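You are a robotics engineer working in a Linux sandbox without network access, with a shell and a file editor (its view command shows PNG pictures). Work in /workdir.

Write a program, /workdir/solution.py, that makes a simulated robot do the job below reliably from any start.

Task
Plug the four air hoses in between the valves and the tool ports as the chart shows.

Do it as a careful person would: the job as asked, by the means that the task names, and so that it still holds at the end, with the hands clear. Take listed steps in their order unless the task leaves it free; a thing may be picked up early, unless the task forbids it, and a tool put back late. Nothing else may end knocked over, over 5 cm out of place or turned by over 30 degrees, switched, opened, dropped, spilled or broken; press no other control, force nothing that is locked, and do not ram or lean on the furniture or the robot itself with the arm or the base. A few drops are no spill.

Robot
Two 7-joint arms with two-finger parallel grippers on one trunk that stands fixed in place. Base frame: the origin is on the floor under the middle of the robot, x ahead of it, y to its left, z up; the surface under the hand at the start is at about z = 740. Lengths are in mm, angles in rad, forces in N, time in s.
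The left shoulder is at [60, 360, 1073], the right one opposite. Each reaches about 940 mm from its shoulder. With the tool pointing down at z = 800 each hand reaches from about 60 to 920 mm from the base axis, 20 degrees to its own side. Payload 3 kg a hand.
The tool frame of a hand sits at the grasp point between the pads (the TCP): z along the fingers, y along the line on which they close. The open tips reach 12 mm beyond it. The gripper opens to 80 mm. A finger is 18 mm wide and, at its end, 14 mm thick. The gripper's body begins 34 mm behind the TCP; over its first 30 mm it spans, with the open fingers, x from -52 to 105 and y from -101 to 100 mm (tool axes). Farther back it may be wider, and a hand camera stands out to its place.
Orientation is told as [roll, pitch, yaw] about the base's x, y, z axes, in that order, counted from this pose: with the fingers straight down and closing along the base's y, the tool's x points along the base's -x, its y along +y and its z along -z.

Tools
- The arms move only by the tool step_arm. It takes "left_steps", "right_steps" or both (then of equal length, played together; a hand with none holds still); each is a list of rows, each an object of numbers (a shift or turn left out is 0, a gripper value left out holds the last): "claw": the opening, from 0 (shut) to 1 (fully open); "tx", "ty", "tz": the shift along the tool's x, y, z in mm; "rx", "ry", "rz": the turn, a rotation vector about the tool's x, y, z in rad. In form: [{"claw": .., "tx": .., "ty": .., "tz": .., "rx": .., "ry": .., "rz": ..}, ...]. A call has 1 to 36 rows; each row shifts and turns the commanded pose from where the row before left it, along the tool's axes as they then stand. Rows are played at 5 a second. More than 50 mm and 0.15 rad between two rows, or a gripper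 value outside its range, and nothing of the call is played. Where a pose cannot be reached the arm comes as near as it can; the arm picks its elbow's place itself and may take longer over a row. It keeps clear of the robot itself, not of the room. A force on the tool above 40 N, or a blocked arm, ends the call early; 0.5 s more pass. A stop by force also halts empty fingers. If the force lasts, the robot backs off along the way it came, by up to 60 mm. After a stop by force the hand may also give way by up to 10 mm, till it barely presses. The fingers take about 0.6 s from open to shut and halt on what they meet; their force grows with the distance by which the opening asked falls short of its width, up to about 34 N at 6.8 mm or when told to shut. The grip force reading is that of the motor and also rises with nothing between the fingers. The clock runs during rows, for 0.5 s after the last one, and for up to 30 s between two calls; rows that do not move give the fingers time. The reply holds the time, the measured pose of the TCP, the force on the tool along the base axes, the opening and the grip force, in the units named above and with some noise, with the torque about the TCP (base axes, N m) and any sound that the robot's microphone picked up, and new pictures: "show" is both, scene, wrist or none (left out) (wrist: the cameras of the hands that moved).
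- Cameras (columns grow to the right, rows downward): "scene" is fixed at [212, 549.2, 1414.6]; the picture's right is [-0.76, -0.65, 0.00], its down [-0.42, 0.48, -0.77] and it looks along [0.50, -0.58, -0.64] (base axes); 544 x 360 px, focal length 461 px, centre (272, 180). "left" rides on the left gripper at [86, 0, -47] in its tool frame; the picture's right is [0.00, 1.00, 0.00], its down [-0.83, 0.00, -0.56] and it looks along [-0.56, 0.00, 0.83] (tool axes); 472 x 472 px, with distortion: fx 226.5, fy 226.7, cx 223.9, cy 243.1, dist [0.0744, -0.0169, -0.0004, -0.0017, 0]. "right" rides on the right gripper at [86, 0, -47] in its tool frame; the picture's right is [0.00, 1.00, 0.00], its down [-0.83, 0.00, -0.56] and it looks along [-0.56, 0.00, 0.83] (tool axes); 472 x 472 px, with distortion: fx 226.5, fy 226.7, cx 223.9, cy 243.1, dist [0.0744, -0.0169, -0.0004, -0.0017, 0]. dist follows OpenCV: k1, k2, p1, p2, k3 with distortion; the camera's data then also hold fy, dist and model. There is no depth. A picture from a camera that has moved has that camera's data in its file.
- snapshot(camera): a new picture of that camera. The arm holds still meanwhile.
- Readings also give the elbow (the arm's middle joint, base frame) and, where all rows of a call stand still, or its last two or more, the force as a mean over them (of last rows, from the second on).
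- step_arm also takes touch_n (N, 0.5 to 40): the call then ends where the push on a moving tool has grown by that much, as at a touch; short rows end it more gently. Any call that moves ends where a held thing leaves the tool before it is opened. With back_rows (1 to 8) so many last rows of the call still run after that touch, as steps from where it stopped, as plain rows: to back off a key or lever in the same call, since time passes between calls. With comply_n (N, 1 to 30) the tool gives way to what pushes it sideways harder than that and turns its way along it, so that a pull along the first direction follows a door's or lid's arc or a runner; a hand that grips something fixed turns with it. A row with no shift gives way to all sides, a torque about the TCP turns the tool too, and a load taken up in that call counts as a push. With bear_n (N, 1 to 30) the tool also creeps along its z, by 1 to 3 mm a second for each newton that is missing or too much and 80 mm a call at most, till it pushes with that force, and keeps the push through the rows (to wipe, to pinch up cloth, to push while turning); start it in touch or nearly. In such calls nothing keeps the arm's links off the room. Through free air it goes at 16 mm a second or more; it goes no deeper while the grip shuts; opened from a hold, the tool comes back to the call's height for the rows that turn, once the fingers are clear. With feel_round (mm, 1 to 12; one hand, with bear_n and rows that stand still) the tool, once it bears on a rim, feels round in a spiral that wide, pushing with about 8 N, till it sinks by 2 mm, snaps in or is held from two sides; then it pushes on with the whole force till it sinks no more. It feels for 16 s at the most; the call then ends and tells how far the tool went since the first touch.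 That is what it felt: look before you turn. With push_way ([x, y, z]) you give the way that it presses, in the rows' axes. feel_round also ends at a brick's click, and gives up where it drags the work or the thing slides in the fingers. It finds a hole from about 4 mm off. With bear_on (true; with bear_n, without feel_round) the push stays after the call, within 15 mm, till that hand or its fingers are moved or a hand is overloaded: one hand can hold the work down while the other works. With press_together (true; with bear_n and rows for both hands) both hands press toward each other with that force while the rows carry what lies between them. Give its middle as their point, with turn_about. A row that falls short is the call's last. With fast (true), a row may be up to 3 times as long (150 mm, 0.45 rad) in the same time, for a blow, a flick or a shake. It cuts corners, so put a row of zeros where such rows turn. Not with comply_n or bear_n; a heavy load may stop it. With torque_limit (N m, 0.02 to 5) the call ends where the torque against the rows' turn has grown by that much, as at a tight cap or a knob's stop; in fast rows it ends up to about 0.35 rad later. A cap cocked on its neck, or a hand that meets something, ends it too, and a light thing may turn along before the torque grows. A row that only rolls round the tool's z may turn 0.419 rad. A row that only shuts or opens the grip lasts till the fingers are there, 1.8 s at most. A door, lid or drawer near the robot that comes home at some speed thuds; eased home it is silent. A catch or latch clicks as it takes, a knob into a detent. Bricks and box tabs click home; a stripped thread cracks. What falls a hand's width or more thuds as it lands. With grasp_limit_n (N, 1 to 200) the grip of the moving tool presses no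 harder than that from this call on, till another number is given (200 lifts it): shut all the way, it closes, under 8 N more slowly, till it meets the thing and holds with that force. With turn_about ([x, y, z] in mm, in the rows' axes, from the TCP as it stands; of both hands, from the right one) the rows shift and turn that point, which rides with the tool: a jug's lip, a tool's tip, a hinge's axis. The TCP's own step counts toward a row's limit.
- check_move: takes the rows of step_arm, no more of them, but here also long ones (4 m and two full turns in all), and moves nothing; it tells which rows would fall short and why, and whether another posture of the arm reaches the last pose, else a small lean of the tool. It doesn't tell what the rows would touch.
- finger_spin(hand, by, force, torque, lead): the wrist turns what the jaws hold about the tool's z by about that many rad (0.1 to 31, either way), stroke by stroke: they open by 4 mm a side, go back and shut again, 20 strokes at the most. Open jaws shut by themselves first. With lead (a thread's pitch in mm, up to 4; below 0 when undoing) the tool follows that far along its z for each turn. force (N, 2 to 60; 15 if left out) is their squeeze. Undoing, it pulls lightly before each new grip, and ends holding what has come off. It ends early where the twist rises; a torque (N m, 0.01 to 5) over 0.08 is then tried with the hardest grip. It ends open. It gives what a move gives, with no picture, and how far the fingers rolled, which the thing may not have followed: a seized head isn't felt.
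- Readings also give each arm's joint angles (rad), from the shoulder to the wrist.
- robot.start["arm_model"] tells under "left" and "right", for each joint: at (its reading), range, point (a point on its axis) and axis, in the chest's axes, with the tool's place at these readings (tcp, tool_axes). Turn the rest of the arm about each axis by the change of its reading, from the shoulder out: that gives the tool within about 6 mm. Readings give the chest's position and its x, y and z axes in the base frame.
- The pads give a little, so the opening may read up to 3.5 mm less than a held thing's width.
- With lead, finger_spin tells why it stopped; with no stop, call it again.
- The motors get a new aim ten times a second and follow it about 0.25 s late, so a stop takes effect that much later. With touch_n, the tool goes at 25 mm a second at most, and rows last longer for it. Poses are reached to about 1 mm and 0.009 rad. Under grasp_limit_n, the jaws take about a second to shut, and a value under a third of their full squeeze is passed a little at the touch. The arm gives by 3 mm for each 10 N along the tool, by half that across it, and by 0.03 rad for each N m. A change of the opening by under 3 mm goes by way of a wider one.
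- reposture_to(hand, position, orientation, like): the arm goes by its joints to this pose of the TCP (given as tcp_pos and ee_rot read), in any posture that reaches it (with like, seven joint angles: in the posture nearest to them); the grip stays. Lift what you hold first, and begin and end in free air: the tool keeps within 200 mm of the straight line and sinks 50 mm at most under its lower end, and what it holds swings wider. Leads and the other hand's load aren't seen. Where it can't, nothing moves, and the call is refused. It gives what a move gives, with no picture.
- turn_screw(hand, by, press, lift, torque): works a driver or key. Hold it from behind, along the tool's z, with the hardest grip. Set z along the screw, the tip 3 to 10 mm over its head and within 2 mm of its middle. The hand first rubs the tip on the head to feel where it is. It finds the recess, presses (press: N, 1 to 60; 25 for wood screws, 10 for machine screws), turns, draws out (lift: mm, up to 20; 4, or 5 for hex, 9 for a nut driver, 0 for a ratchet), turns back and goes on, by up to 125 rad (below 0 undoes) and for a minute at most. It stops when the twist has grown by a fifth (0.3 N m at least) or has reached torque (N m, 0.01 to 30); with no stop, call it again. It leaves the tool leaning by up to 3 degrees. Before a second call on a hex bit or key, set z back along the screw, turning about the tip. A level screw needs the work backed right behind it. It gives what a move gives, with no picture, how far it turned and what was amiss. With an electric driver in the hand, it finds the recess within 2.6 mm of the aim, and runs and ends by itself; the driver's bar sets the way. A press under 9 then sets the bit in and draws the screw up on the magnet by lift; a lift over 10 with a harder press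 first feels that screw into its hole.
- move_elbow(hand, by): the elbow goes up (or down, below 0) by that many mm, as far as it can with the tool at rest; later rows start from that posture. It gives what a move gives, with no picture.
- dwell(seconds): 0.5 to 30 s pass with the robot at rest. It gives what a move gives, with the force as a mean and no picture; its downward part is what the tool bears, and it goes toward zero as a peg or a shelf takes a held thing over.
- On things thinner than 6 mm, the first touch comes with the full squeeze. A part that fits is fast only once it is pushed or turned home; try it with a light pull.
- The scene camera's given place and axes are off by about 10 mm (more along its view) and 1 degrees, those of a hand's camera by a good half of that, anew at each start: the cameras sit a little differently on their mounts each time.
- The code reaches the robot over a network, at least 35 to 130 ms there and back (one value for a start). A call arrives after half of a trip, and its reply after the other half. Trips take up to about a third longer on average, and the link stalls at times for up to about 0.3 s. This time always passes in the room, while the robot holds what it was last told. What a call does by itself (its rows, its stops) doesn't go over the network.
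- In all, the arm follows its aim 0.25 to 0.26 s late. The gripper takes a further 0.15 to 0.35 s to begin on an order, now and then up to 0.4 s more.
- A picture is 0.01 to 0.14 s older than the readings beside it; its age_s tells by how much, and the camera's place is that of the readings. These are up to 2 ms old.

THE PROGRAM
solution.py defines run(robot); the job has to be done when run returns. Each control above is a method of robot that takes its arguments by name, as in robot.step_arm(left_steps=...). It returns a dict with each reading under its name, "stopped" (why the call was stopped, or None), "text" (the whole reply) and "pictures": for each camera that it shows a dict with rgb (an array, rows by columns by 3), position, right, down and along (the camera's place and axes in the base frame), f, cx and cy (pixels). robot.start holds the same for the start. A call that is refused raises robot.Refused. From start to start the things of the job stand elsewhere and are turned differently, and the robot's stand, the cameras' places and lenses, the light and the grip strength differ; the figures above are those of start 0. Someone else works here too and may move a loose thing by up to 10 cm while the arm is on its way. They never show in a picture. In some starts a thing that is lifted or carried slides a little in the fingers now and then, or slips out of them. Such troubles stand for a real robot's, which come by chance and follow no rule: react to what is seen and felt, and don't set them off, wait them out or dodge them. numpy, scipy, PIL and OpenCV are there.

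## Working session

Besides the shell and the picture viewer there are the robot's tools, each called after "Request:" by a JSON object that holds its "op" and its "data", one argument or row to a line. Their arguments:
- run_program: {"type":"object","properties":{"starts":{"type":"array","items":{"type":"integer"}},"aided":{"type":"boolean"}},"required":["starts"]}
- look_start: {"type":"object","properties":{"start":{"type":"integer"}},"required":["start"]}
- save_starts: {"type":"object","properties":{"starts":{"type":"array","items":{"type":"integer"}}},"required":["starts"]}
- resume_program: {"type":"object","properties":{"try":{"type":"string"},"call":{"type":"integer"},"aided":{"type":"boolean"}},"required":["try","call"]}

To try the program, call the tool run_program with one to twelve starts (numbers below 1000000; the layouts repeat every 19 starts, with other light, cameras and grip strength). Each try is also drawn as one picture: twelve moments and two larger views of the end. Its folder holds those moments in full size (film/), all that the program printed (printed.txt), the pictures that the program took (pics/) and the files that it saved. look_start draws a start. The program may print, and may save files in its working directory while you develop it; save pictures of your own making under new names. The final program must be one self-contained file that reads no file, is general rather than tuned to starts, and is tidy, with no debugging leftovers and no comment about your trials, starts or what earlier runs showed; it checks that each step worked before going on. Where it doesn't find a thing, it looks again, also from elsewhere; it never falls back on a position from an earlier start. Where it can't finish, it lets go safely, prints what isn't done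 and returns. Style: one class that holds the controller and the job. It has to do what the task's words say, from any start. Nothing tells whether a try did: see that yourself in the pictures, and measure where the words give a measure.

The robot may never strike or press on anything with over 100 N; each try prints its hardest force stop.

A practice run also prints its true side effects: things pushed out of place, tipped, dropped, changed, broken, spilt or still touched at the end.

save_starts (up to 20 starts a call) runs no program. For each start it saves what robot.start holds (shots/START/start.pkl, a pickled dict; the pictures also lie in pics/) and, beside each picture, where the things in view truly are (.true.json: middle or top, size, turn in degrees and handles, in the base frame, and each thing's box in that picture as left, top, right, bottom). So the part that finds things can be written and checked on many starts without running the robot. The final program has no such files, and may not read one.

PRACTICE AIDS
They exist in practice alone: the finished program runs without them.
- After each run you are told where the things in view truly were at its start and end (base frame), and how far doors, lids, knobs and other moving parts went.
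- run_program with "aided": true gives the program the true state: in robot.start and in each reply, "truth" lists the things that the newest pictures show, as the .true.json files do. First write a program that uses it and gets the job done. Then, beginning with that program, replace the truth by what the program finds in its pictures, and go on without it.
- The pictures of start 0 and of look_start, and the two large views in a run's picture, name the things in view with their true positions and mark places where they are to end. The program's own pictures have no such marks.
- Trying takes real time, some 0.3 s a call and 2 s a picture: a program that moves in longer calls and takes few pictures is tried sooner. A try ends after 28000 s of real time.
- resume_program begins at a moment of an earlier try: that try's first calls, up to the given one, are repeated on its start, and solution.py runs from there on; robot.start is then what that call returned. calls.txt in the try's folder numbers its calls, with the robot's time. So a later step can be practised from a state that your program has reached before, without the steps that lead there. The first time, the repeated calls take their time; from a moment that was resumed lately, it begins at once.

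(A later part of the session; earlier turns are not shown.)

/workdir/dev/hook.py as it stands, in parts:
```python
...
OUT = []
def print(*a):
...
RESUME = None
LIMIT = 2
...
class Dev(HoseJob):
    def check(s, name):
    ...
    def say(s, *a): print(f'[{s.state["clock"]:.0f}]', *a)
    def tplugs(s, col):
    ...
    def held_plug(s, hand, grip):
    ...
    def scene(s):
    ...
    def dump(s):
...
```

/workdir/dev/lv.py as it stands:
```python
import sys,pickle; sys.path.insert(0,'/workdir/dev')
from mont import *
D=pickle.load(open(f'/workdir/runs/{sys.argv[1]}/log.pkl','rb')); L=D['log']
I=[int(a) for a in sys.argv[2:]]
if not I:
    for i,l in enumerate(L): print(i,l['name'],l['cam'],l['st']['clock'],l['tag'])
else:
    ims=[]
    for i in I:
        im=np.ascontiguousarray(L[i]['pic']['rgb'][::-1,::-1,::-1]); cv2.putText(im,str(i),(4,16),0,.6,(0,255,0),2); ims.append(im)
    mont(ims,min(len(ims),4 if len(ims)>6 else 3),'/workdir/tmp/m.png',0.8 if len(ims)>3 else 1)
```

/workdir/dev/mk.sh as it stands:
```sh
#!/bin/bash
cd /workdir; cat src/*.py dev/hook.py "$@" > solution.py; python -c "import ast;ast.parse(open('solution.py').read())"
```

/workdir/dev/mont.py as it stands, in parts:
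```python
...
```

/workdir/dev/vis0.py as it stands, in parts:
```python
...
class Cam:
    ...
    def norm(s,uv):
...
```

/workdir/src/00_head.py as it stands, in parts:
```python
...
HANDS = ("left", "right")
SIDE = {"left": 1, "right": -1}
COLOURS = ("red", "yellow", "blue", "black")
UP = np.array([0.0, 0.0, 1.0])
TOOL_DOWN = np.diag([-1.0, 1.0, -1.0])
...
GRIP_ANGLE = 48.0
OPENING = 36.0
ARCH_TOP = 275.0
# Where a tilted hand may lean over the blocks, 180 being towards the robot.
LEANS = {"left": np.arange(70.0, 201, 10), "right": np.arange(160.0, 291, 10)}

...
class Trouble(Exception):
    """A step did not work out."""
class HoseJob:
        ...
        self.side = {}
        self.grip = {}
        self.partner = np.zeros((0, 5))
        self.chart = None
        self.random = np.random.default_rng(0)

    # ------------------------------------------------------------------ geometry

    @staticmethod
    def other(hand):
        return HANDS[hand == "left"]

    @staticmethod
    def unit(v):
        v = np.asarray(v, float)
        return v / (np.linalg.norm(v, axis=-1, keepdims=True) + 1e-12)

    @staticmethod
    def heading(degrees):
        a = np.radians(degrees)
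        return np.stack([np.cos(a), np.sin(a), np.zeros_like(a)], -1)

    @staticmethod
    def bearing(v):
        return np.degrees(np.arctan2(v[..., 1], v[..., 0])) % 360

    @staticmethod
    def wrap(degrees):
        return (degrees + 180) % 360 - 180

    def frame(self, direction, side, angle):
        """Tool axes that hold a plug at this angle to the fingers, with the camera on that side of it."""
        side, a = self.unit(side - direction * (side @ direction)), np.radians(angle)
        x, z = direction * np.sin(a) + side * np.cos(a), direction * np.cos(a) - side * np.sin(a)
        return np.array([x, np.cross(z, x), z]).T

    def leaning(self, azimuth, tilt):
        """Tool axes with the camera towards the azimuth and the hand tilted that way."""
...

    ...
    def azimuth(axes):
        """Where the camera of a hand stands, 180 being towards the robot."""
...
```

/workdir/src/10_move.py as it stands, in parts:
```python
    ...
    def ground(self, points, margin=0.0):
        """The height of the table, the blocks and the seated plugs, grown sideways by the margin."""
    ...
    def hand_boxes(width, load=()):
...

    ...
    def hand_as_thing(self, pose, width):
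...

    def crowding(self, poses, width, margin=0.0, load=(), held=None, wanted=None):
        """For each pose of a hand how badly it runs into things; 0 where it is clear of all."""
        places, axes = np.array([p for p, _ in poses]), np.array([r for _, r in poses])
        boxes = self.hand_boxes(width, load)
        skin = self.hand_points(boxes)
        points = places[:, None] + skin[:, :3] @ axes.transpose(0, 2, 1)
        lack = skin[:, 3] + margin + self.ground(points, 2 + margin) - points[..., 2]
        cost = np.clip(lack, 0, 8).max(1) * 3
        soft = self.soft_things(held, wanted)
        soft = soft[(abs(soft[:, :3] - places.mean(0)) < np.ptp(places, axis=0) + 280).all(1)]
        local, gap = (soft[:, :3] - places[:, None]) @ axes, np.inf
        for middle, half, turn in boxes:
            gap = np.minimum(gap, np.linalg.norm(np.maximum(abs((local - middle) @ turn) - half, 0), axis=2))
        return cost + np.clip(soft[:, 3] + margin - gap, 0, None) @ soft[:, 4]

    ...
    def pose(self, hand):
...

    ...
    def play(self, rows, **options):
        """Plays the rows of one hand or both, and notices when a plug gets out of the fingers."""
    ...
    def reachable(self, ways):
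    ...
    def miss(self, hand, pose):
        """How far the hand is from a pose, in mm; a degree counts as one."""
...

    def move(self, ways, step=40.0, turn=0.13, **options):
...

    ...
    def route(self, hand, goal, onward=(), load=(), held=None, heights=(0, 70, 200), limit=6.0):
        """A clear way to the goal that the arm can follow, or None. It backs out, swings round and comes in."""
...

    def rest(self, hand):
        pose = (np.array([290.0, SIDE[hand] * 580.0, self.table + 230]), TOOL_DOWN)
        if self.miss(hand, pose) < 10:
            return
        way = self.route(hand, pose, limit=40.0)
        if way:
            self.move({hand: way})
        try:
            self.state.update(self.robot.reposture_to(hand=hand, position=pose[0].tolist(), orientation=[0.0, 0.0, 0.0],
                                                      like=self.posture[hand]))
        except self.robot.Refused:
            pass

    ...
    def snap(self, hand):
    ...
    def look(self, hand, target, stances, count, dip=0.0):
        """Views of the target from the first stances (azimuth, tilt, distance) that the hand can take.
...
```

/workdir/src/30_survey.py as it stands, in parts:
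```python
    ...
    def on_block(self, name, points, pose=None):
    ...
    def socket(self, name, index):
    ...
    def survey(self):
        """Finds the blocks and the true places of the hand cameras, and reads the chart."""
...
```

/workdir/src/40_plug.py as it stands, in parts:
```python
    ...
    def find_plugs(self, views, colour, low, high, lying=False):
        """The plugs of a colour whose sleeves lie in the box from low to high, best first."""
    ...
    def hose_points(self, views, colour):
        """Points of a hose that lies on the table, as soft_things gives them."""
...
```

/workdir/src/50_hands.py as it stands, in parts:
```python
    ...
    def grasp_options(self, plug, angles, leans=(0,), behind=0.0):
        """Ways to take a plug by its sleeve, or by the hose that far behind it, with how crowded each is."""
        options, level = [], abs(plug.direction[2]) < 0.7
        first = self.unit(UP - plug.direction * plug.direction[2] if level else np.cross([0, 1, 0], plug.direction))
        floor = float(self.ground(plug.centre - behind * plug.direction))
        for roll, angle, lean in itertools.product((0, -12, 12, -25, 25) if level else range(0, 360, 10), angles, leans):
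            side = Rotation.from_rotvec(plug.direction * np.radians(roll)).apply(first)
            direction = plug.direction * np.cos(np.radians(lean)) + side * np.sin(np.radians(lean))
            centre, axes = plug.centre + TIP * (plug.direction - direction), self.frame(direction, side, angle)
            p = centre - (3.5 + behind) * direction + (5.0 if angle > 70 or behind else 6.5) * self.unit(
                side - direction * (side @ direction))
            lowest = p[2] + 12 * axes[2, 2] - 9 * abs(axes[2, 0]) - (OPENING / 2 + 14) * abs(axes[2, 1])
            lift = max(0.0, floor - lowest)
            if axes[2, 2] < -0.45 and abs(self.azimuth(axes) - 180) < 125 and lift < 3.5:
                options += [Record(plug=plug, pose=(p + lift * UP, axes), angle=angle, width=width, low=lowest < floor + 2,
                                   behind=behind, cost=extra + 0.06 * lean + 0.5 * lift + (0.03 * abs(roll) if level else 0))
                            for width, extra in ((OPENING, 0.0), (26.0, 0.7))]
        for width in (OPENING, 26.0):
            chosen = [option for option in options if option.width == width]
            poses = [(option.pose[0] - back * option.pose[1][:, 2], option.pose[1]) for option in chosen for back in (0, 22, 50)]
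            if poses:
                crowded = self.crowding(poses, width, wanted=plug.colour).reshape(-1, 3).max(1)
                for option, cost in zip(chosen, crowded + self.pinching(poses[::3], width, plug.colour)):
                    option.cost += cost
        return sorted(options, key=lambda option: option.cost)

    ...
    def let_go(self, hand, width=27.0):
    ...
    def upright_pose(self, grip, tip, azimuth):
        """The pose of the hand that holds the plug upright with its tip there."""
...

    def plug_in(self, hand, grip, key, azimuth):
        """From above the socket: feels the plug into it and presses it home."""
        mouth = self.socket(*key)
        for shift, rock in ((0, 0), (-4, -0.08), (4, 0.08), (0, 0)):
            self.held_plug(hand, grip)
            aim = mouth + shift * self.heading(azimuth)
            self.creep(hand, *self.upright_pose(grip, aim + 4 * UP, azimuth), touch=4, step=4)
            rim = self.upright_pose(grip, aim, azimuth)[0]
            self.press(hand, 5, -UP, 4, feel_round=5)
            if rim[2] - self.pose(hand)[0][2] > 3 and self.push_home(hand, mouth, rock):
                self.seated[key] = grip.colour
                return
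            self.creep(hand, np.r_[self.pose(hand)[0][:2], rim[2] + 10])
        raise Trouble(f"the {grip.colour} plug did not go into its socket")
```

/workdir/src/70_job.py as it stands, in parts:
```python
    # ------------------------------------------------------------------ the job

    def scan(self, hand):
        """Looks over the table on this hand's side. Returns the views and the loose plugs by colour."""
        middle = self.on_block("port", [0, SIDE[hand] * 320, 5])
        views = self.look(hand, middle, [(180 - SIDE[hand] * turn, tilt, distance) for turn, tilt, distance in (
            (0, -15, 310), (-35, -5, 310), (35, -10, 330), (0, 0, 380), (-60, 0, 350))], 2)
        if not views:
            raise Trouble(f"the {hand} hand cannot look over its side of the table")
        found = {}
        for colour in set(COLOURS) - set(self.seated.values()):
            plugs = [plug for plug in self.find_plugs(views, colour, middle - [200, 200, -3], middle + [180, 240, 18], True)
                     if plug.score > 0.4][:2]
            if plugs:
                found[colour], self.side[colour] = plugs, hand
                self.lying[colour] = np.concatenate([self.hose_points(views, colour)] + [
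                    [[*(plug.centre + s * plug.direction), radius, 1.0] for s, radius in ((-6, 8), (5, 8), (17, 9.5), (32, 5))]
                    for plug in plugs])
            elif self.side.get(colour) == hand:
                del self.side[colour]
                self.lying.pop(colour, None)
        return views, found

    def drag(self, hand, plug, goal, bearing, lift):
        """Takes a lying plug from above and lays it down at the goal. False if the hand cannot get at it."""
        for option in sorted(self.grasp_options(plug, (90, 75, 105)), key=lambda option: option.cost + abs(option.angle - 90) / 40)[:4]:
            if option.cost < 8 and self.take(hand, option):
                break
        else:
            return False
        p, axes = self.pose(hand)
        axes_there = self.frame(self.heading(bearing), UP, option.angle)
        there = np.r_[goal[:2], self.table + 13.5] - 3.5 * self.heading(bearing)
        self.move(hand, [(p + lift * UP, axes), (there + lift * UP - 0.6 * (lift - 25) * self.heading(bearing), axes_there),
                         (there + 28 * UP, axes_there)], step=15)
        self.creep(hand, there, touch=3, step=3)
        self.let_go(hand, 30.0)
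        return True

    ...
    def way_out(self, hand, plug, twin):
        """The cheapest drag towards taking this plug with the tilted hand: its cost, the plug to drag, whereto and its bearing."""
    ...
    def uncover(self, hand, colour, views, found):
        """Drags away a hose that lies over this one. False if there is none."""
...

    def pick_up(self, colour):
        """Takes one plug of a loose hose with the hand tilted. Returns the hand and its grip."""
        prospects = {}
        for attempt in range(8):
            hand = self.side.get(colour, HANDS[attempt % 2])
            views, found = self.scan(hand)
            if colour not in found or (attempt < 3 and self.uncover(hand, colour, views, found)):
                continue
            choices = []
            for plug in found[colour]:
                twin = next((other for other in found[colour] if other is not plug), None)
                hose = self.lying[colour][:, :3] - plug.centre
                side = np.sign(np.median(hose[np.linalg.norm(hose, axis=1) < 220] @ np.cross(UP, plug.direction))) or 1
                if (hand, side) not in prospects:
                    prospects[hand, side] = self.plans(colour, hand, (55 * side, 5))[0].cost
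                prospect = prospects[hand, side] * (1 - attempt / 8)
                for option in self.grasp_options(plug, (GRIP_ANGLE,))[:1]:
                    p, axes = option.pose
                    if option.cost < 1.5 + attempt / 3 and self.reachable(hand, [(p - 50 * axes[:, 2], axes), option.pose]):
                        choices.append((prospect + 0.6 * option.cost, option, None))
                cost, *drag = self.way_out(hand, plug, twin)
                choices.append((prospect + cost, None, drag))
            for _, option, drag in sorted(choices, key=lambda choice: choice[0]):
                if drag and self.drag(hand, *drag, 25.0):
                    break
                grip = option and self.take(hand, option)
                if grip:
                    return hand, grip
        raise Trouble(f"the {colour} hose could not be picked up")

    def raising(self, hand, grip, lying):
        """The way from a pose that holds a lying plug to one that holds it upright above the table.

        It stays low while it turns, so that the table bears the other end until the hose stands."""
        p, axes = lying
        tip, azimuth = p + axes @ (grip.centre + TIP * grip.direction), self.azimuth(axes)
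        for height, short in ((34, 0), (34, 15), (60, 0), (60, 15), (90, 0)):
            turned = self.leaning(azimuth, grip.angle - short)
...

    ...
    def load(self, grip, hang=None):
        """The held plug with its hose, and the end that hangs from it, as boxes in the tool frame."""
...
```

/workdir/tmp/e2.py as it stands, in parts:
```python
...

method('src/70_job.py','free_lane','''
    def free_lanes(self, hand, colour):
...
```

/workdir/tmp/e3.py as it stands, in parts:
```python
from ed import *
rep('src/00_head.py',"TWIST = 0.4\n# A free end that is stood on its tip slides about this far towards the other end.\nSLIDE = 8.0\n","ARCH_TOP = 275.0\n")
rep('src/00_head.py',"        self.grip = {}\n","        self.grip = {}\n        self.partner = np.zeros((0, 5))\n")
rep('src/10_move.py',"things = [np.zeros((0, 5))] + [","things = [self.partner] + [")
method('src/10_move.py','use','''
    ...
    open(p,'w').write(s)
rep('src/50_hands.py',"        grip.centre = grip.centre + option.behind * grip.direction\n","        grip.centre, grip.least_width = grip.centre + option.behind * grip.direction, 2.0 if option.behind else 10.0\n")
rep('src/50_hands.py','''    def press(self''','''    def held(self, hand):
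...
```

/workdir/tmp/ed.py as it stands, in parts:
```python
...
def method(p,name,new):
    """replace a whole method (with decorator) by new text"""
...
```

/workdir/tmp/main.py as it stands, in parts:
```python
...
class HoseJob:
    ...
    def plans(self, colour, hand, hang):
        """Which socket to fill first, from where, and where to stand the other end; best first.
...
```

```bash
cd /workdir; cp src/70_job.py tmp/70_job_S.py; python - <<'E'
import re
s=open('src/70_job.py').read()
head=s[:s.index('    def raising(')]
head=head.replace("""        self.move(hand, [(p + lift * UP, axes), (there + lift * UP - 0.6 * (lift - 25) * self.heading(bearing), axes_there),
                         (there + 28 * UP, axes_there)], step=15)""","""        self.move({hand: [(p + lift * UP, axes), (there + lift * UP - 0.6 * (lift - 25) * self.heading(bearing), axes_there),
                          (there + 28 * UP, axes_there)]}, step=15)""")
head=head.replace("# ------------------------------------------------------------------ the job","# ------------------------------------------------------------------ from the table")
a=head.index('    def pick_up(')
head=head[:a]+'''    def pick_up(self, colour):
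        """Takes one plug of a loose hose with the hand tilted, the outer one if it can."""
        for attempt in range(8):
            hand = self.side.get(colour, HANDS[attempt % 2])
            views, found = self.scan(hand)
            if colour not in found or (attempt < 3 and self.uncover(hand, colour, views, found)):
                continue
            choices = []
            for plug in found[colour]:
                twin = next((other for other in found[colour] if other is not plug), None)
                hose = self.lying[colour][:, :3] - plug.centre
                inner = SIDE[hand] * np.median(hose[np.linalg.norm(hose, axis=1) < 220] @ np.cross(UP, plug.direction)) < 0
                twist = 3.0 * inner * (1 - attempt / 8)
                for option in self.grasp_options(plug, (GRIP_ANGLE,))[:1]:
                    p, axes = option.pose
                    if option.cost < 1.5 + attempt / 3 and self.reachable({hand: [(p - 50 * axes[:, 2], axes), option.pose]}):
                        choices.append((twist + 0.6 * option.cost, option, None))
                cost, *drag = self.way_out(hand, plug, twin)
                choices.append((twist + cost, None, drag))
            for _, option, drag in sorted(choices, key=lambda choice: choice[0]):
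                if drag and self.drag(hand, *drag, 25.0):
                    break
                if option and self.take(hand, option):
                    del self.lying[colour]
                    return
        raise Trouble(f"the {colour} hose could not be picked up")

'''
open('src/55_table.py','w').write(head)
open('src/70_job.py','w').write('''    # ------------------------------------------------------------------ the job

    def order(self):
        """Inner ports first, the furthest from the hose first: the hand needs the row beside a port free."""
        def rank(colour):
            port = self.chart[colour]["port"]
            return port in (0, 3), port if self.side.get(colour) == "right" else 3 - port
        return sorted(COLOURS, key=rank)

    def connected(self, colour):
        return all(key in self.seated for key in self.chart[colour].items())

''')
E
cat > dev/x3.py <<'E'

def run(robot):
    s = Dev(robot)
    def rep(tag, h, col):
        s.play({h: [{}] * 6}); s.snap(h); T = s.tplugs(col); p, R = s.pose(h)
        if len(T) < 2: s.scene(); T = s.tplugs(col)
        if len(T) < 2: return print(tag, 'unseen')
        T = sorted(T, key=lambda t: np.linalg.norm(t[0] - p)); az = s.azimuth(R)
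        d = np.array(T[-1][0]) - p
        print(tag, 'twin', T[-1], 'rel', np.round([d @ s.heading(az + 90), d @ s.heading(az), d[2]]))
    try:
        s.survey()
        for h, col in (('right', 'blue'), ('left', 'yellow')):
            s.side[col] = h; s.check('pick ' + col)
            s.pick_up(col); p, R = s.pose(h); az = s.azimuth(R); s.check('lift ' + col)
            s.move({h: [(p + 14 * UP, R), (p + 150 * UP, R), (p + 380 * UP, s.leaning(az, -20))]}, step=15, turn=0.1); rep('up', h, col)
            az = 180 - SIDE[h] * 60; P = np.array([700., SIDE[h] * 350 - 30, 1130])
            for tilt in (-20, 0, 15, 30, 0):
                s.move({h: [(P, s.leaning(az, tilt))]}, step=20, turn=0.08); rep(f'tilt {tilt}', h, col); s.scene()
            s.check('hung ' + col)
            s.move({h: [(P * [1, 1, 0] + [-40, 0, 800], s.leaning(180, -42))]}, step=20, turn=0.08, touch_n=8); s.let_go(h)
    except Exception:
        print(traceback.format_exc()[-300:])
    s.dump(); builtins.print('\n'.join(OUT))
E
cat > dev/x2.py <<'E'
    def scan(s, hand):
        V, F = super().scan(hand)
        s.say('scan', hand, f'#{V[0].index}', {c: [(p.centre[:2].round().tolist(), round(s.bearing(p.direction)), round(float(p.score), 2)) for p in P] for c, P in F.items()})
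        return V, F
    def drag(s, hand, plug, goal, bearing, lift):
        s.say('drag', plug.colour, plug.centre, '->', goal, bearing, lift); return super().drag(hand, plug, goal, bearing, lift)
    def take(s, hand, o):
        s.say('take', hand, o.plug.colour, o.pose[0], 'az', round(s.azimuth(o.pose[1])), 'tilt', round(np.degrees(np.arccos(-o.pose[1][2, 2]))), 'w', o.width, 'angle', o.angle, 'behind', o.behind, 'cost', round(o.cost, 1))
        return super().take(hand, o)
E
dev/mk.sh dev/x2.py dev/x3.py
```

```text
(no output)
```

Request:
{"op": "run_program", "data": {
  "starts": [0,9],
  "aided": true
}}

```text
start 0: the program ran to its end; ended at 236 s after 178 calls; force stops 0; side effects: none; picture: runs/022_start0/film.png
truly, at the start (base frame, mm): blue air hose middle [722.0, -226.0, 762.0]; blue hose plug middle [600.0, -240.0, 748.0], turned -65.0 degrees; blue hose plug middle [623.0, -291.0, 748.0], turned -66.0 degrees; red air hose middle [784.0, 363.0, 744.0]; red hose plug middle [660.0, 347.0, 748.0], turned -70.0 degrees; red hose plug middle [680.0, 295.0, 748.0], turned -70.0 degrees; yellow air hose middle [788.0, 187.0, 744.0]; yellow hose plug middle [667.0, 218.0, 748.0], turned -91.0 degrees; yellow hose plug middle [666.0, 162.0, 748.0], turned -91.0 degrees; black air hose middle [843.0, -272.0, 744.0]; black hose plug middle [720.0, -253.0, 748.0], turned -86.0 degrees; black hose plug middle [724.0, -309.0, 748.0], turned -86.0 degrees
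truly, at the end (base frame, mm): blue air hose middle [768.0, -338.0, 747.0]; blue hose plug middle [657.0, -285.0, 749.0], turned -97.0 degrees; blue hose plug middle [649.0, -331.0, 749.0], turned -106.0 degrees; red air hose middle [784.0, 363.0, 744.0]; red hose plug middle [660.0, 347.0, 748.0], turned -70.0 degrees; red hose plug middle [680.0, 295.0, 748.0], turned -70.0 degrees; yellow air hose middle [746.0, 273.0, 747.0]; yellow hose plug middle [638.0, 321.0, 751.0], turned -89.0 degrees; yellow hose plug middle [618.0, 258.0, 748.0], turned -96.0 degrees; black air hose middle [843.0, -272.0, 744.0]; black hose plug middle [720.0, -253.0, 748.0], turned -86.0 degrees; black hose plug middle [724.0, -309.0, 748.0], turned -86.0 degrees; hose chart middle [1041.0, 81.0, 873.0], turned -85.0 degrees
[50] == pick blue call 42
[59] scan right #9 {'black': [([737.0, -308.0], 185, 0.65), ([734.0, -251.0], 182, 0.45)], 'blue': [([612.0, -235.0], 206, 0.76), ([635.0, -286.0], 205, 0.74)]}
[59] take right blue [ 638.1 -284.4  755.5] az 205 tilt 41 w 36.0 angle 48.0 behind 0.0 cost 0.0
[76] == lift blue call 63
up twin ([704.0, -197.0, 924.0], -125.0, 29) rel [ -49.  -94. -212.]
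tilt -20 twin ([700.0, -272.0, 904.0], -96.0, 29) rel [ -52.  -94. -226.]
tilt 0 twin ([704.0, -280.0, 962.0], -70.0, 27) rel [ -49.  -88. -168.]
tilt 15 twin ([704.0, -280.0, 962.0], -70.0, 27) rel [ -45.  -89. -168.]
tilt 30 twin ([684.0, -305.0, 1025.0], -46.0, 21) rel [ -52.  -58. -106.]
tilt 0 twin ([699.0, -278.0, 946.0], -77.0, 28) rel [ -52.  -87. -184.]
[107] == hung blue call 92
[126] == pick yellow call 96
[139] scan left #18 {'red': [([673.0, 351.0], 200, 0.74), ([692.0, 299.0], 200, 0.73)], 'yellow': [([679.0, 162.0], 180, 0.78), ([680.0, 218.0], 179, 0.73)]}
[139]       unreachable left hand would fall short: row 7 (row 7: the arm is stretched; short by 22.0 mm and 0.105 rad; another posture of the arm reaches the last pose)
[139]       unreachable left hand would fall short: row 7 (row 7: the arm is stretched; short by 13.0 mm and 0.07 rad; another posture of the arm reaches the last pose)
[139] drag yellow [680.4 218.1 751.2] -> [610.9 220.4 748.3] 180.0 25.0
[139] take left yellow [683.7 218.1 756.3] az 179 tilt 2 w 36.0 angle 90 behind 0.0 cost 0.0
[168] scan left #21 {'red': [([673.0, 351.0], 200, 0.75), ([692.0, 299.0], 200, 0.72)], 'yellow': [([621.0, 148.0], 192, 0.83), ([610.0, 220.0], 183, 0.81)]}
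[168] take left yellow [613.8 220.  755.3] az 183 tilt 41 w 36.0 angle 48.0 behind 0.0 cost 0.1
[185] == lift yellow call 146
up twin ([707.0, 172.0, 895.0], -24.0, 20) rel [  52.  -89. -240.]
tilt -20 twin ([699.0, 217.0, 892.0], -87.0, 21) rel [  51.  -89. -239.]
tilt 0 twin ([699.0, 217.0, 892.0], -87.0, 21) rel [  53.  -88. -237.]
tilt 15 twin ([699.0, 217.0, 892.0], -87.0, 21) rel [  52.  -88. -238.]
tilt 30 twin ([699.0, 217.0, 892.0], -87.0, 21) rel [  51.  -89. -238.]
tilt 0 twin ([699.0, 217.0, 892.0], -87.0, 21) rel [  53.  -89. -239.]
[217] == hung yellow call 175
real 225 calls 109 checks 26 views 30

start 9: the program ran to its end; ended at 170 s after 119 calls; force stops 0; side effects: none; picture: runs/022_start9/film.png
truly, at the start (base frame, mm): blue air hose middle [710.0, -335.0, 744.0]; blue hose plug middle [626.0, -237.0, 748.0], turned -110.0 degrees; blue hose plug middle [607.0, -290.0, 748.0], turned -110.0 degrees; red air hose middle [845.0, 304.0, 744.0]; red hose plug middle [721.0, 311.0, 748.0], turned -80.0 degrees; red hose plug middle [730.0, 256.0, 748.0], turned -80.0 degrees; yellow air hose middle [738.0, 153.0, 744.0]; yellow hose plug middle [632.0, 212.0, 748.0], turned -112.0 degrees; yellow hose plug middle [612.0, 160.0, 748.0], turned -112.0 degrees; black air hose middle [852.0, -259.0, 744.0]; black hose plug middle [728.0, -263.0, 748.0], turned -75.0 degrees; black hose plug middle [742.0, -317.0, 748.0], turned -75.0 degrees
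truly, at the end (base frame, mm): blue air hose middle [750.0, -444.0, 745.0]; blue hose plug middle [642.0, -387.0, 749.0], turned -74.0 degrees; red air hose middle [845.0, 304.0, 744.0]; red hose plug middle [721.0, 311.0, 748.0], turned -80.0 degrees; red hose plug middle [730.0, 256.0, 748.0], turned -80.0 degrees; yellow air hose middle [735.0, 164.0, 744.0]; yellow hose plug middle [625.0, 212.0, 748.0], turned -106.0 degrees; yellow hose plug middle [609.0, 169.0, 748.0], turned -110.0 degrees; black air hose middle [852.0, -259.0, 744.0]; black hose plug middle [728.0, -263.0, 748.0], turned -75.0 degrees; black hose plug middle [742.0, -317.0, 748.0], turned -75.0 degrees
[53] == pick blue call 42
[63] scan right #9 {'blue': [([638.0, -243.0], 157, 0.76), ([619.0, -296.0], 160, 0.71)], 'black': [([741.0, -261.0], 197, 0.62), ([755.0, -315.0], 193, 0.59)]}
[63] take right blue [ 641.  -244.   755.6] az 157 tilt 39 w 36.0 angle 48.0 behind 0.0 cost 0.0
[80] == lift blue call 63
up twin ([673.0, -336.0, 889.0], -56.0, 13) rel [  72.  -65. -246.]
tilt -20 twin ([796.0, -359.0, 884.0], 27.0, 12) rel [  73.  -66. -247.]
tilt 0 twin ([796.0, -359.0, 884.0], 27.0, 12) rel [  72.  -66. -246.]
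tilt 15 twin ([796.0, -359.0, 884.0], 27.0, 12) rel [  73.  -66. -245.]
tilt 30 twin ([792.0, -361.0, 932.0], 6.0, 5) rel [  69.  -63. -198.]
tilt 0 twin ([788.0, -366.0, 889.0], 23.0, 10) rel [  70.  -55. -241.]
[116] == hung blue call 92
[135] == pick yellow call 95
[149] scan left #18 {'yellow': [([624.0, 154.0], 159, 0.78), ([644.0, 206.0], 159, 0.73)], 'red': [([734.0, 313.0], 190, 0.72), ([744.0, 257.0], 190, 0.72)]}
[149] take left yellow [647.6 204.9 755.4] az 159 tilt 42 w 36.0 angle 48.0 behind 0.0 cost 0.7
[167] == lift yellow call 118
e "solution.py", line 1091, in play
    r = super().play(rows, **o); s.calls += 1; hand = list(rows)[0]
  File "solution.py", line 228, in play
    raise Trouble(f"the {self.grip.pop(hand).colour} plug slipped out of the {hand} hand")
<run_path>.Trouble: the yellow plug slipped out of the left hand

real 149 calls 68 checks 21 views 21
```

```bash
cd /workdir; ls runs/022_start0/pics | tr '\n' ' '; python - <<'E'
import pickle,numpy as np
L=pickle.load(open('runs/022_start0/log.pkl','rb'))['log']
for i in range(23,30):
    l=L[i]; print(i,l['cam'],l['st']['clock'],l['st']['left_ee_rot'],l['st']['left_width'],[(t['centre'],t['tilt']) for t in l['st'].get('truth',[]) if 'yellow hose plug' in t['name']])
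E
python dev/lv.py 022_start0 12 13 14 16 24 25 26 28
```

```text
000_left.json 000_left.png 000_right.json 000_right.png 000_scene.json 000_scene.png 008_left.json 008_left.png 012_left.json 012_left.png 017_left.json 017_left.png 021_left.json 021_left.png 031_right.json 031_right.png 035_right.json 035_right.png 040_right.json 040_right.png 044_right.json 044_right.png 049_right.json 049_right.png 054_right.json 054_right.png 058_right.json 058_right.png 066_right.json 066_right.png 079_right.json 079_right.png 084_right.json 084_right.png 085_scene.json 085_scene.png 089_right.json 089_right.png 090_scene.json 090_scene.png 094_right.json 094_right.png 095_scene.json 095_scene.png 099_right.json 099_right.png 100_scene.json 100_scene.png 104_right.json 104_right.png 105_scene.json 105_scene.png 118_left.json 118_left.png 123_left.json 123_left.png 131_left.json 131_left.png 147_left.json 147_left.png 151_left.json 151_left.png 159_left.json 159_left.png 171_left.json 171_left.png 176_left.json 176_left.png 177_scene.json 177_scene.png 181_left.json 181_left.png 182_scene.json 182_scene.png 186_left.json 186_left.png 187_scene.json 187_scene.png 191_left.json 191_left.png 192_scene.json 192_scene.png 196_left.json 196_left.png 197_scene.json 197_scene.png 23 left 175.8 [0.003, 0.714, 0.059] 35.5 [([597.0, 219.0, 748.0], 90), ([607.0, 145.0, 748.0], 90)]
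24 left 193.7 [0.003, 0.353, 0.054] 14.7 [([603.0, 219.0, 1121.0], 70), ([707.0, 172.0, 895.0], 20)]
25 left 199.8 [0.0, 0.349, -1.04] 14.7 [([692.0, 331.0, 1117.0], 70), ([699.0, 217.0, 892.0], 21)]
26 left 204.2 [0.004, 0.0, -1.051] 14.7 [([698.0, 326.0, 1113.0], 50), ([699.0, 217.0, 892.0], 21)]
27 left 208.3 [0.0, -0.263, -1.047] 14.7 [([699.0, 322.0, 1113.0], 35), ([699.0, 217.0, 892.0], 21)]
28 left 212.4 [-0.002, -0.522, -1.051] 14.7 [([700.0, 318.0, 1112.0], 20), ([699.0, 217.0, 892.0], 21)]
29 left 217.1 [-0.002, -0.007, -1.044] 14.7 [([696.0, 326.0, 1114.0], 49), ([699.0, 217.0, 892.0], 21)]
```

View /workdir/tmp/m.png

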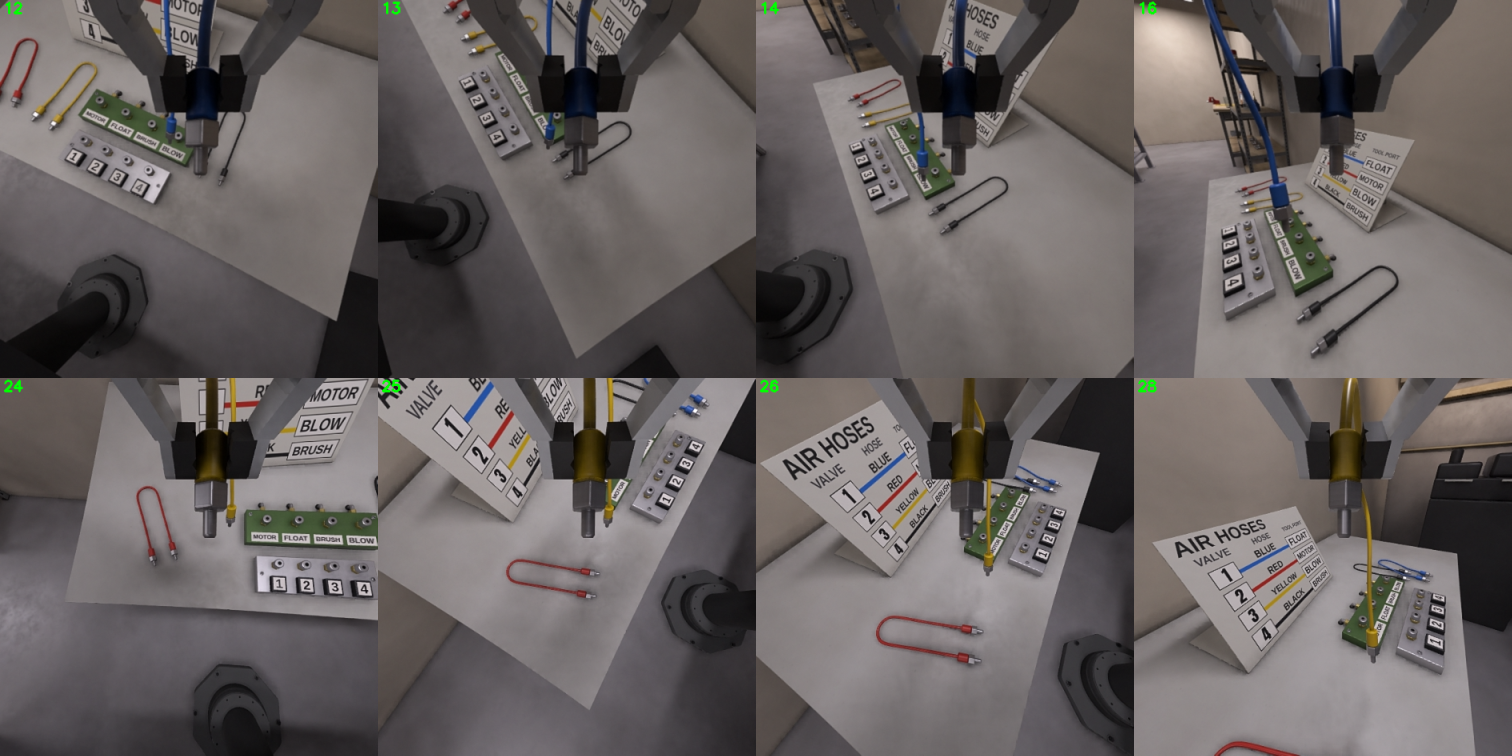

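View /workdir/runs/022_start0/film.png

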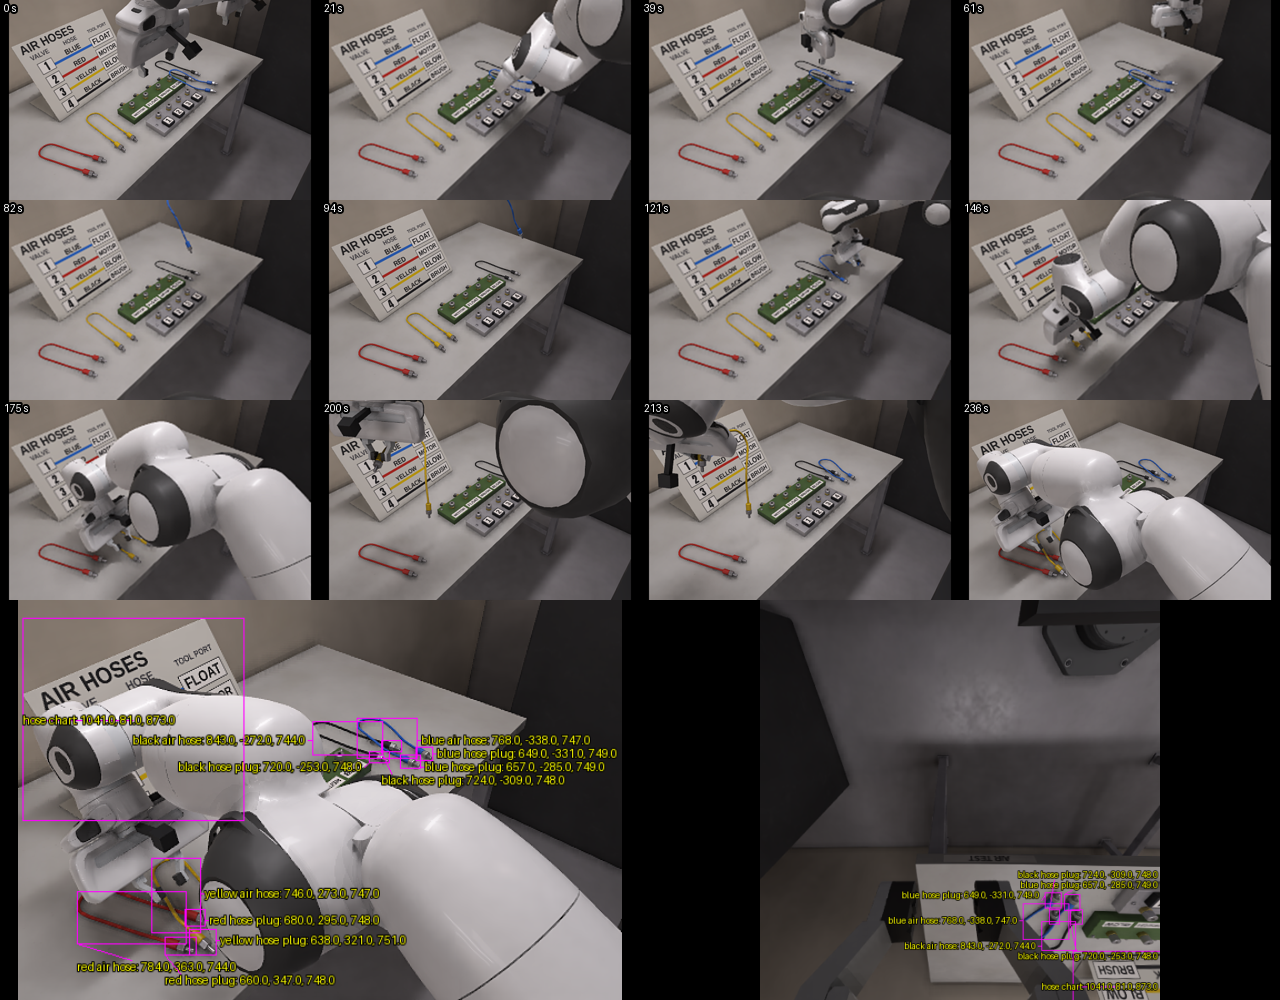

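```bash
cd /workdir; cat > src/60_plan.py <<'E'
    # ------------------------------------------------------------------ from hand to hand

    def dangle(self, holder):
        """Lifts a hose until its other plug hangs beside the blocks, towards the other hand."""
        p, axes = self.pose(holder)
        goal = self.on_block("port", [-10, SIDE[holder] * 345, 400])
        top = np.r_[p[:2], max(goal[2], self.ground(p, 130) + 380, *(self.table + ARCH_TOP + 260 for _ in self.seated if abs(p[1] - goal[1]) > 170))]
        azimuth, facing = self.azimuth(axes), 180 - SIDE[holder] * 90
        self.use(holder)
        for tilt, turn in itertools.product((-15, 0, 15), (0, 25, 50)):
            final = self.leaning(facing + SIDE[holder] * turn, 0)
            way = [(p + 20 * UP, axes), (top, self.leaning(azimuth, tilt)), (np.r_[goal[:2], max(top[2], goal[2] + 40)], final), (goal, final)]
            if self.reachable({holder: way}):
                return self.move({holder: way}, step=15, turn=0.1)
        raise Trouble(f"the {holder} hand cannot lift the hose")

    def hanging_end(self, holder):
        """Finds the plug that hangs from the hose in this hand."""
        taker, held = self.other(holder), self.held(holder)
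        behind = -self.heading(self.azimuth(self.pose(holder)[1]))
        target = held.centre + 90 * behind - 200 * UP
        self.loose[held.colour] = np.array([[*(target + rise * UP), 70, 0.1] for rise in range(-60, 200, 30)])
        views, facing = [self.snap(holder)], 180 + SIDE[holder] * 30
        for turns in ((-25, -40), (25, 40), (0, 55)):
            views += self.look(taker, target, [(facing + SIDE[holder] * turn, tilt, distance) for distance in (250, 300)
                                               for turn in turns for tilt in (15, 30)], 1, dip=10)
            for plug in self.find_plugs(views, held.colour, target - [130, 130, 130], target + [130, 130, 170]) if len(views) > 2 else ():
                if plug.score > 0.45 and plug.direction[2] < -0.5 and np.linalg.norm(plug.centre - held.centre) > 30:
                    hose = self.curve(plug.centre - 10 * plug.direction, -plug.direction, held.centre, -held.direction, 140)
                    self.loose[held.colour] = np.r_[self.plug_points(plug), np.c_[hose, np.tile([3.0, 0.15], (len(hose), 1))]]
                    return plug
        raise Trouble(f"the other end of the {held.colour} hose is not in sight")

    def take_other_end(self, holder):
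        self.dangle(holder)
        taker, plug = self.other(holder), self.hanging_end(holder)
        facing = 180 + SIDE[holder] * 50
        options = [option for option in self.grasp_options(plug, (GRIP_ANGLE,)) if option.width == OPENING]
        for option in sorted(options, key=lambda option: option.cost + 0.03 * abs(self.azimuth(option.pose[1]) - facing))[:8]:
            if self.take(taker, option):
                del self.loose[plug.colour]
                return
        raise Trouble(f"the other end of the {plug.colour} hose is out of reach")

    # ------------------------------------------------------------------ to the sockets

    def leans(self, hand, key):
        """The azimuths from which a hand can bring its plug down into a socket, with how crowded each is; best first."""
        grip, mouth = self.grip[hand], self.socket(*key)
        poses = [self.upright_pose(grip, mouth + rise * UP, azimuth) for azimuth in LEANS[hand] for rise in (-14, 25, 70, 130, 200)]
        crowded = self.crowding(poses, 27.0, 2.0, held=grip.colour) + 0.1 * self.crowding(poses, 27.0, 12.0, held=grip.colour)
        costs = crowded.reshape(-1, 5).max(1) + 0.004 * abs(LEANS[hand] - 180 + SIDE[hand] * 70)
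        return sorted(zip(costs, LEANS[hand]))

    def carrying(self, goals):
        """The ways on which both hands take a hose up, across above the other hoses, and down to their goals (tip, azimuth)."""
        level = self.table + ARCH_TOP + 30
        tips = np.array([[self.held(hand).tip for hand in HANDS], [goals[hand][0] for hand in HANDS]])
        middles, spans = tips.mean(1), (tips[:, 1] - tips[:, 0]) * [1, 1, 0]
        bearings = self.bearing(spans[0]) + np.array([0, self.wrap(self.bearing(spans[1]) - self.bearing(spans[0]))])
        widths = [max(190.0, np.linalg.norm(spans[0])), np.linalg.norm(spans[1])]
        ways = {}
        for index, hand in enumerate(HANDS):
            stops = np.c_[middles[:, :2], bearings, widths, [self.azimuth(self.pose(hand)[1]), goals[hand][1]]]
            ways[hand], extra = [], tips[1, index, 2] - tips[1, :, 2].min()
            for part, height in ((0, max(level, tips[0, index, 2])), (0.33, level), (0.67, level), (1, level + extra)):
                x, y, bearing, width, azimuth = stops[0] + part * (stops[1] - stops[0])
                tip = [x, y, height] + (index - 0.5) * width * self.heading(bearing)
                ways[hand].append(self.upright_pose(self.grip[hand], tip, azimuth))
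            ways[hand].append(self.upright_pose(self.grip[hand], *goals[hand]))
        return ways

    def carry(self, colour):
        """Brings one plug over its socket and the other near its own. Returns the hand that goes first."""
        self.partner, plans = np.zeros((0, 5)), []
        for keys in itertools.permutations(self.chart[colour].items()):
            keys = dict(zip(HANDS, keys))
            for leans in itertools.product(*(self.leans(hand, keys[hand])[:3] for hand in HANDS)):
                azimuths = {hand: azimuth for hand, (_, azimuth) in zip(HANDS, leans)}
                for first, (out, rise) in itertools.product(HANDS, ((0, 0), (50, 20), (100, 40), (140, 60))):
                    goals = {hand: (self.socket(*keys[hand]) + 25 * UP + (hand != first) * (out * self.heading(azimuth) + rise * UP), azimuth)
                             for hand, azimuth in azimuths.items()}
                    low = {hand: self.upright_pose(self.grip[hand], tip - 39 * (hand == first) * UP, azimuth)
                           for hand, (tip, azimuth) in goals.items()}
                    gap = self.between(*low.values())
                    plans.append(Record(cost=sum(cost for cost, _ in leans) + 0.01 * out + 0.1 * max(0, HAND_GAP - gap),
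                                        keys=keys, goals=goals, low=low, first=first, gap=gap, out=out))
        for plan in sorted(plans, key=lambda plan: plan.cost)[:30]:
            ways = self.carrying(plan.goals)
            if self.reachable({hand: [*way, plan.low[hand]] for hand, way in ways.items()}):
                for hand in HANDS:
                    self.grip[hand].key, self.grip[hand].azimuth = plan.keys[hand], plan.goals[hand][1]
                self.plan = plan
                self.move({hand: way[:-1] for hand, way in ways.items()}, step=20, turn=0.08)
                self.move({hand: way[-1:] for hand, way in ways.items()}, step=15, turn=0.08)
                return plan.first
        raise Trouble(f"no way was found for the {colour} hose")

    def finish(self, hand):
        """Plugs in the end that is left once the other one is seated."""
        grip = self.grip[hand]
        key = next(key for key in self.chart[grip.colour].items() if key not in self.seated)
        mouth = self.socket(*key)
        self.use(hand)
        for _, azimuth in sorted(self.leans(hand, key), key=lambda lean: lean[0] + 0.02 * abs(lean[1] - self.azimuth(self.pose(hand)[1])))[:5]:
            way = self.route(hand, self.upright_pose(grip, mouth + 25 * UP, azimuth), load=self.load(grip), heights=(0, 30),
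                             onward=[self.upright_pose(grip, mouth - 14 * UP, azimuth)], held=grip.colour, limit=12.0)
            if way:
                self.move({hand: way}, step=12, turn=0.08)
                return self.plug_in(hand, key, azimuth)
        raise Trouble(f"no way was found for the free end of the {grip.colour} hose")

    @staticmethod
    def load(grip):
        """The held plug with its hose as a box in the tool frame."""
        return [(grip.centre - 45 * grip.direction, (8, 8, 82), grip.angle)]

E
cat >> src/70_job.py <<'E'
    def advance(self, colour):
        """Does the next step for this hose, whatever state it is in."""
        hands, started = list(self.grip), colour in self.seated.values()
        if len(hands) == 2:
            first = self.carry(colour)
            self.plug_in(first, self.grip[first].key, self.grip[first].azimuth)
        elif hands:
            (self.finish if started else self.take_other_end)(hands[0])
        elif started:
            raise RuntimeError("regain")
        else:
            self.pick_up(colour)

    def recover(self):
        """Backs off the hands that hold nothing."""
        for hand in set(HANDS) - set(self.grip):
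            if self.miss(hand, self.resting(hand)) > 50:
                self.let_go(hand, max(27.0, self.state[hand + "_width"]))

    def connect(self, colour):
        for _ in range(16):
            if self.connected(colour):
                return
            try:
                self.advance(colour)
            except (Trouble, self.robot.Refused) as trouble:
                print(f"Trying again: {trouble}")
                self.recover()

    def run(self):
        self.survey()
        for hand in HANDS[::-1]:
            self.scan(hand)
        self.work()

    def work(self):
        for colour in self.order():
            self.connect(colour)
        for hand in HANDS:
            self.rest(hand)
E
sed -i 's/self\.lying/self.loose/g' src/*.py; sed -i "s/'lying'/'loose'/" dev/hook.py
cd tmp; python - <<'E'
from ed import *
rep('src/00_head.py','ARCH_TOP = 275.0\n','ARCH_TOP = 275.0\nHAND_GAP = 70.0\n')
method('src/10_move.py','arch','''
    @staticmethod
    def curve(a, out_a, b, out_b, reach):
        """Points along a hose that leaves a and b in these directions."""
        t = np.linspace(0, 1, 36)[:, None]
        return (1 - t) ** 3 * a + 3 * (1 - t) ** 2 * t * (a + reach * out_a) + 3 * (1 - t) * t * t * (b + reach * out_b) + t ** 3 * b

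    @staticmethod
    def plug_points(plug):
        return np.array([[*(plug.centre + s * plug.direction), radius, 1.0] for s, radius in ((-6, 8), (5, 8), (17, 9.5), (32, 5))])

    def arch(self, colour):
        """Points along a hose that has an end in a socket, from that end on."""
        ends = [(self.socket(*key) + 34 * UP, UP) for key, owner in self.seated.items() if owner == colour]
        free = [self.held(hand) for hand, grip in self.grip.items() if grip.colour == colour] or [self.free_end.get(colour)]
        if len(ends) == 1 and free[0]:
            ends.append((free[0].centre - 10 * free[0].direction, -free[0].direction))
        t, steady = np.linspace(0, 1, 36), self.connected(colour)
        return np.c_[self.curve(*ends[0], *ends[-1], 235), 3 + (60 if steady else 80) * t * (1 - t),
                     0.05 + 0.2 * abs(2 * t - 1) ** 6 + (0 if steady else 0.07)]
''')
rep('src/10_move.py','''    def crowding(self''','''    def between(self, one, other):
        """The gap between the two hands at these poses."""
        boxes = self.hand_boxes(27.0)
        local = (self.hand_as_thing(other, 27.0)[:, :3] - one[0]) @ one[1]
        return min(np.linalg.norm(np.maximum(abs((local - middle) @ turn) - half, 0), axis=1).min() for middle, half, turn in boxes)

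    def crowding(self''')
rep('src/10_move.py','''    def rest(self, hand):
        pose = (np.array([290.0, SIDE[hand] * 580.0, self.table + 230]), TOOL_DOWN)
''','''    def resting(self, hand):
        return np.array([290.0, SIDE[hand] * 580.0, self.table + 230]), TOOL_DOWN

    def rest(self, hand):
        pose = self.resting(hand)
''')
rep('src/10_move.py','''        way = self.route(hand, pose, limit=40.0)''','''        self.mind(self.other(hand))
        way = self.route(hand, pose, limit=40.0)''')
method('src/10_move.py','use','''
    def mind(self, hand):
        self.partner = self.hand_as_thing(self.pose(hand), self.state[hand + "_width"])

    def use(self, hand):
        """Gets the other hand out of the way, unless it holds something."""
        if self.other(hand) not in self.grip:
            self.rest(self.other(hand))
        self.mind(self.other(hand))
''')
rep('src/55_table.py','''np.concatenate([self.hose_points(views, colour)] + [
                    [[*(plug.centre + s * plug.direction), radius, 1.0] for s, radius in ((-6, 8), (5, 8), (17, 9.5), (32, 5))]
                    for plug in plugs])''','np.concatenate([self.hose_points(views, colour), *map(self.plug_points, plugs)])')
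rep('src/50_hands.py','axes[2, 2] < -0.45','axes[2, 2] < -0.3')
rep('src/50_hands.py','''    def plug_in(self, hand, grip, key, azimuth):
        """From above the socket: feels the plug into it and presses it home."""
        mouth = self.socket(*key)''','''    def plug_in(self, hand, key, azimuth):
        """From above the socket: feels the plug into it, presses it home and lets go."""
        grip, mouth = self.grip[hand], self.socket(*key)''')
rep('src/50_hands.py','''                self.seated[key] = grip.colour
                return
''','''                self.seated[key] = grip.colour
                return self.let_go(hand)
''')
E
cd ..; cat >> dev/x2.py <<'E'
    def hanging_end(s, holder):
        p = super().hanging_end(holder); s.say('hanging', f'#{[v.index for v in p.views]}', p.centre + 13.5 * p.direction, round(s.bearing(p.direction) + 90 + 180) % 360 - 180, round(np.degrees(np.arccos(-p.direction[2]))), round(p.score, 2), s.tplugs(p.colour)); return p
    def both(s, tag):
        s.tag = tag
        for h in s.grip: s.held_plug(h, s.grip[h])
        s.tag = ''
    def carry(s, colour):
        s.both('handover'); f = super().carry(colour); p = s.plan
        s.say('carried', f, p.keys, [g[1] for g in p.goals.values()], 'out', p.out, 'gap', round(p.gap), 'cost', round(p.cost, 1)); s.both('above'); return f
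    def plug_in(s, hand, key, az):
        s.say('plug_in', hand, key, az); s.scene(); super().plug_in(hand, key, az); s.say('SEATED', key)
    def recover(s):
        s.say('RECOVER', {h: s.state[h + '_width'] for h in HANDS}); s.scene()
        s.troubles = getattr(s, 'troubles', 0) + 1
        if s.troubles > LIMIT: raise RuntimeError('too many')
        super().recover()
    def advance(s, colour):
        s.check(f'{colour} held {list(s.grip)} seated {len(s.seated)}'); super().advance(colour)


def run(robot):
    s = Dev(robot)
    try:
        (s.work if RESUME else s.run)(); s.say('END')
    except Exception:
        print(traceback.format_exc()[-300:])
    s.scene(); s.dump(); open('out.txt', 'w').write('\n'.join(OUT) + '\n')
    builtins.print('seated', len(s.seated), [l[:90] for l in OUT if l.startswith(('Trying', 'Could', 'real')) or 'Error' in l])
E
dev/mk.sh dev/x2.py
```

```text
(no output)
```

Request:
{"op": "run_program", "data": {
  "starts": [0],
  "aided": true
}}

```text
start 0: the program ran to its end; ended at 250 s after 222 calls; force stops 0; side effects: none; picture: runs/023_start0/film.png
truly, at the start (base frame, mm): blue air hose middle [722.0, -226.0, 762.0]; blue hose plug middle [600.0, -240.0, 748.0], turned -65.0 degrees; blue hose plug middle [623.0, -291.0, 748.0], turned -66.0 degrees; red air hose middle [784.0, 363.0, 744.0]; red hose plug middle [660.0, 347.0, 748.0], turned -70.0 degrees; red hose plug middle [680.0, 295.0, 748.0], turned -70.0 degrees; yellow air hose middle [788.0, 187.0, 744.0]; yellow hose plug middle [667.0, 218.0, 748.0], turned -91.0 degrees; yellow hose plug middle [666.0, 162.0, 748.0], turned -91.0 degrees; black air hose middle [843.0, -272.0, 744.0]; black hose plug middle [720.0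, -253.0, 748.0], turned -86.0 degrees; black hose plug middle [724.0, -309.0, 748.0], turned -86.0 degrees
truly, at the end (base frame, mm): blue air hose middle [713.0, -229.0, 759.0]; blue hose plug middle [593.0, -228.0, 748.0], turned -71.0 degrees; blue hose plug middle [600.0, -252.0, 749.0], turned -86.0 degrees; red air hose middle [784.0, 363.0, 744.0]; red hose plug middle [660.0, 347.0, 748.0], turned -70.0 degrees; red hose plug middle [680.0, 295.0, 748.0], turned -70.0 degrees; yellow air hose middle [788.0, 187.0, 744.0]; yellow hose plug middle [667.0, 218.0, 748.0], turned -91.0 degrees; yellow hose plug middle [666.0, 162.0, 748.0], turned -91.0 degrees; black air hose middle [843.0, -272.0, 744.0]; black hose plug middle [720.0, -249.0, 748.0], turned -88.0 degrees; black hose plug middle [724.0, -309.0, 748.0], turned -86.0 degrees
seated 0 ['Trying again: the blue plug slipped out of the right hand', 'Trying again: the blue hose could not be picked up', 'Trying again: the blue hose could not be picked up', 't(colour)\n    ~~~~~~~~~~~~^^^^^^^^\n  File "solution.py", line 1172, in connect\n    self.re', 'real 201 calls 111 checks 54 views 48']
```

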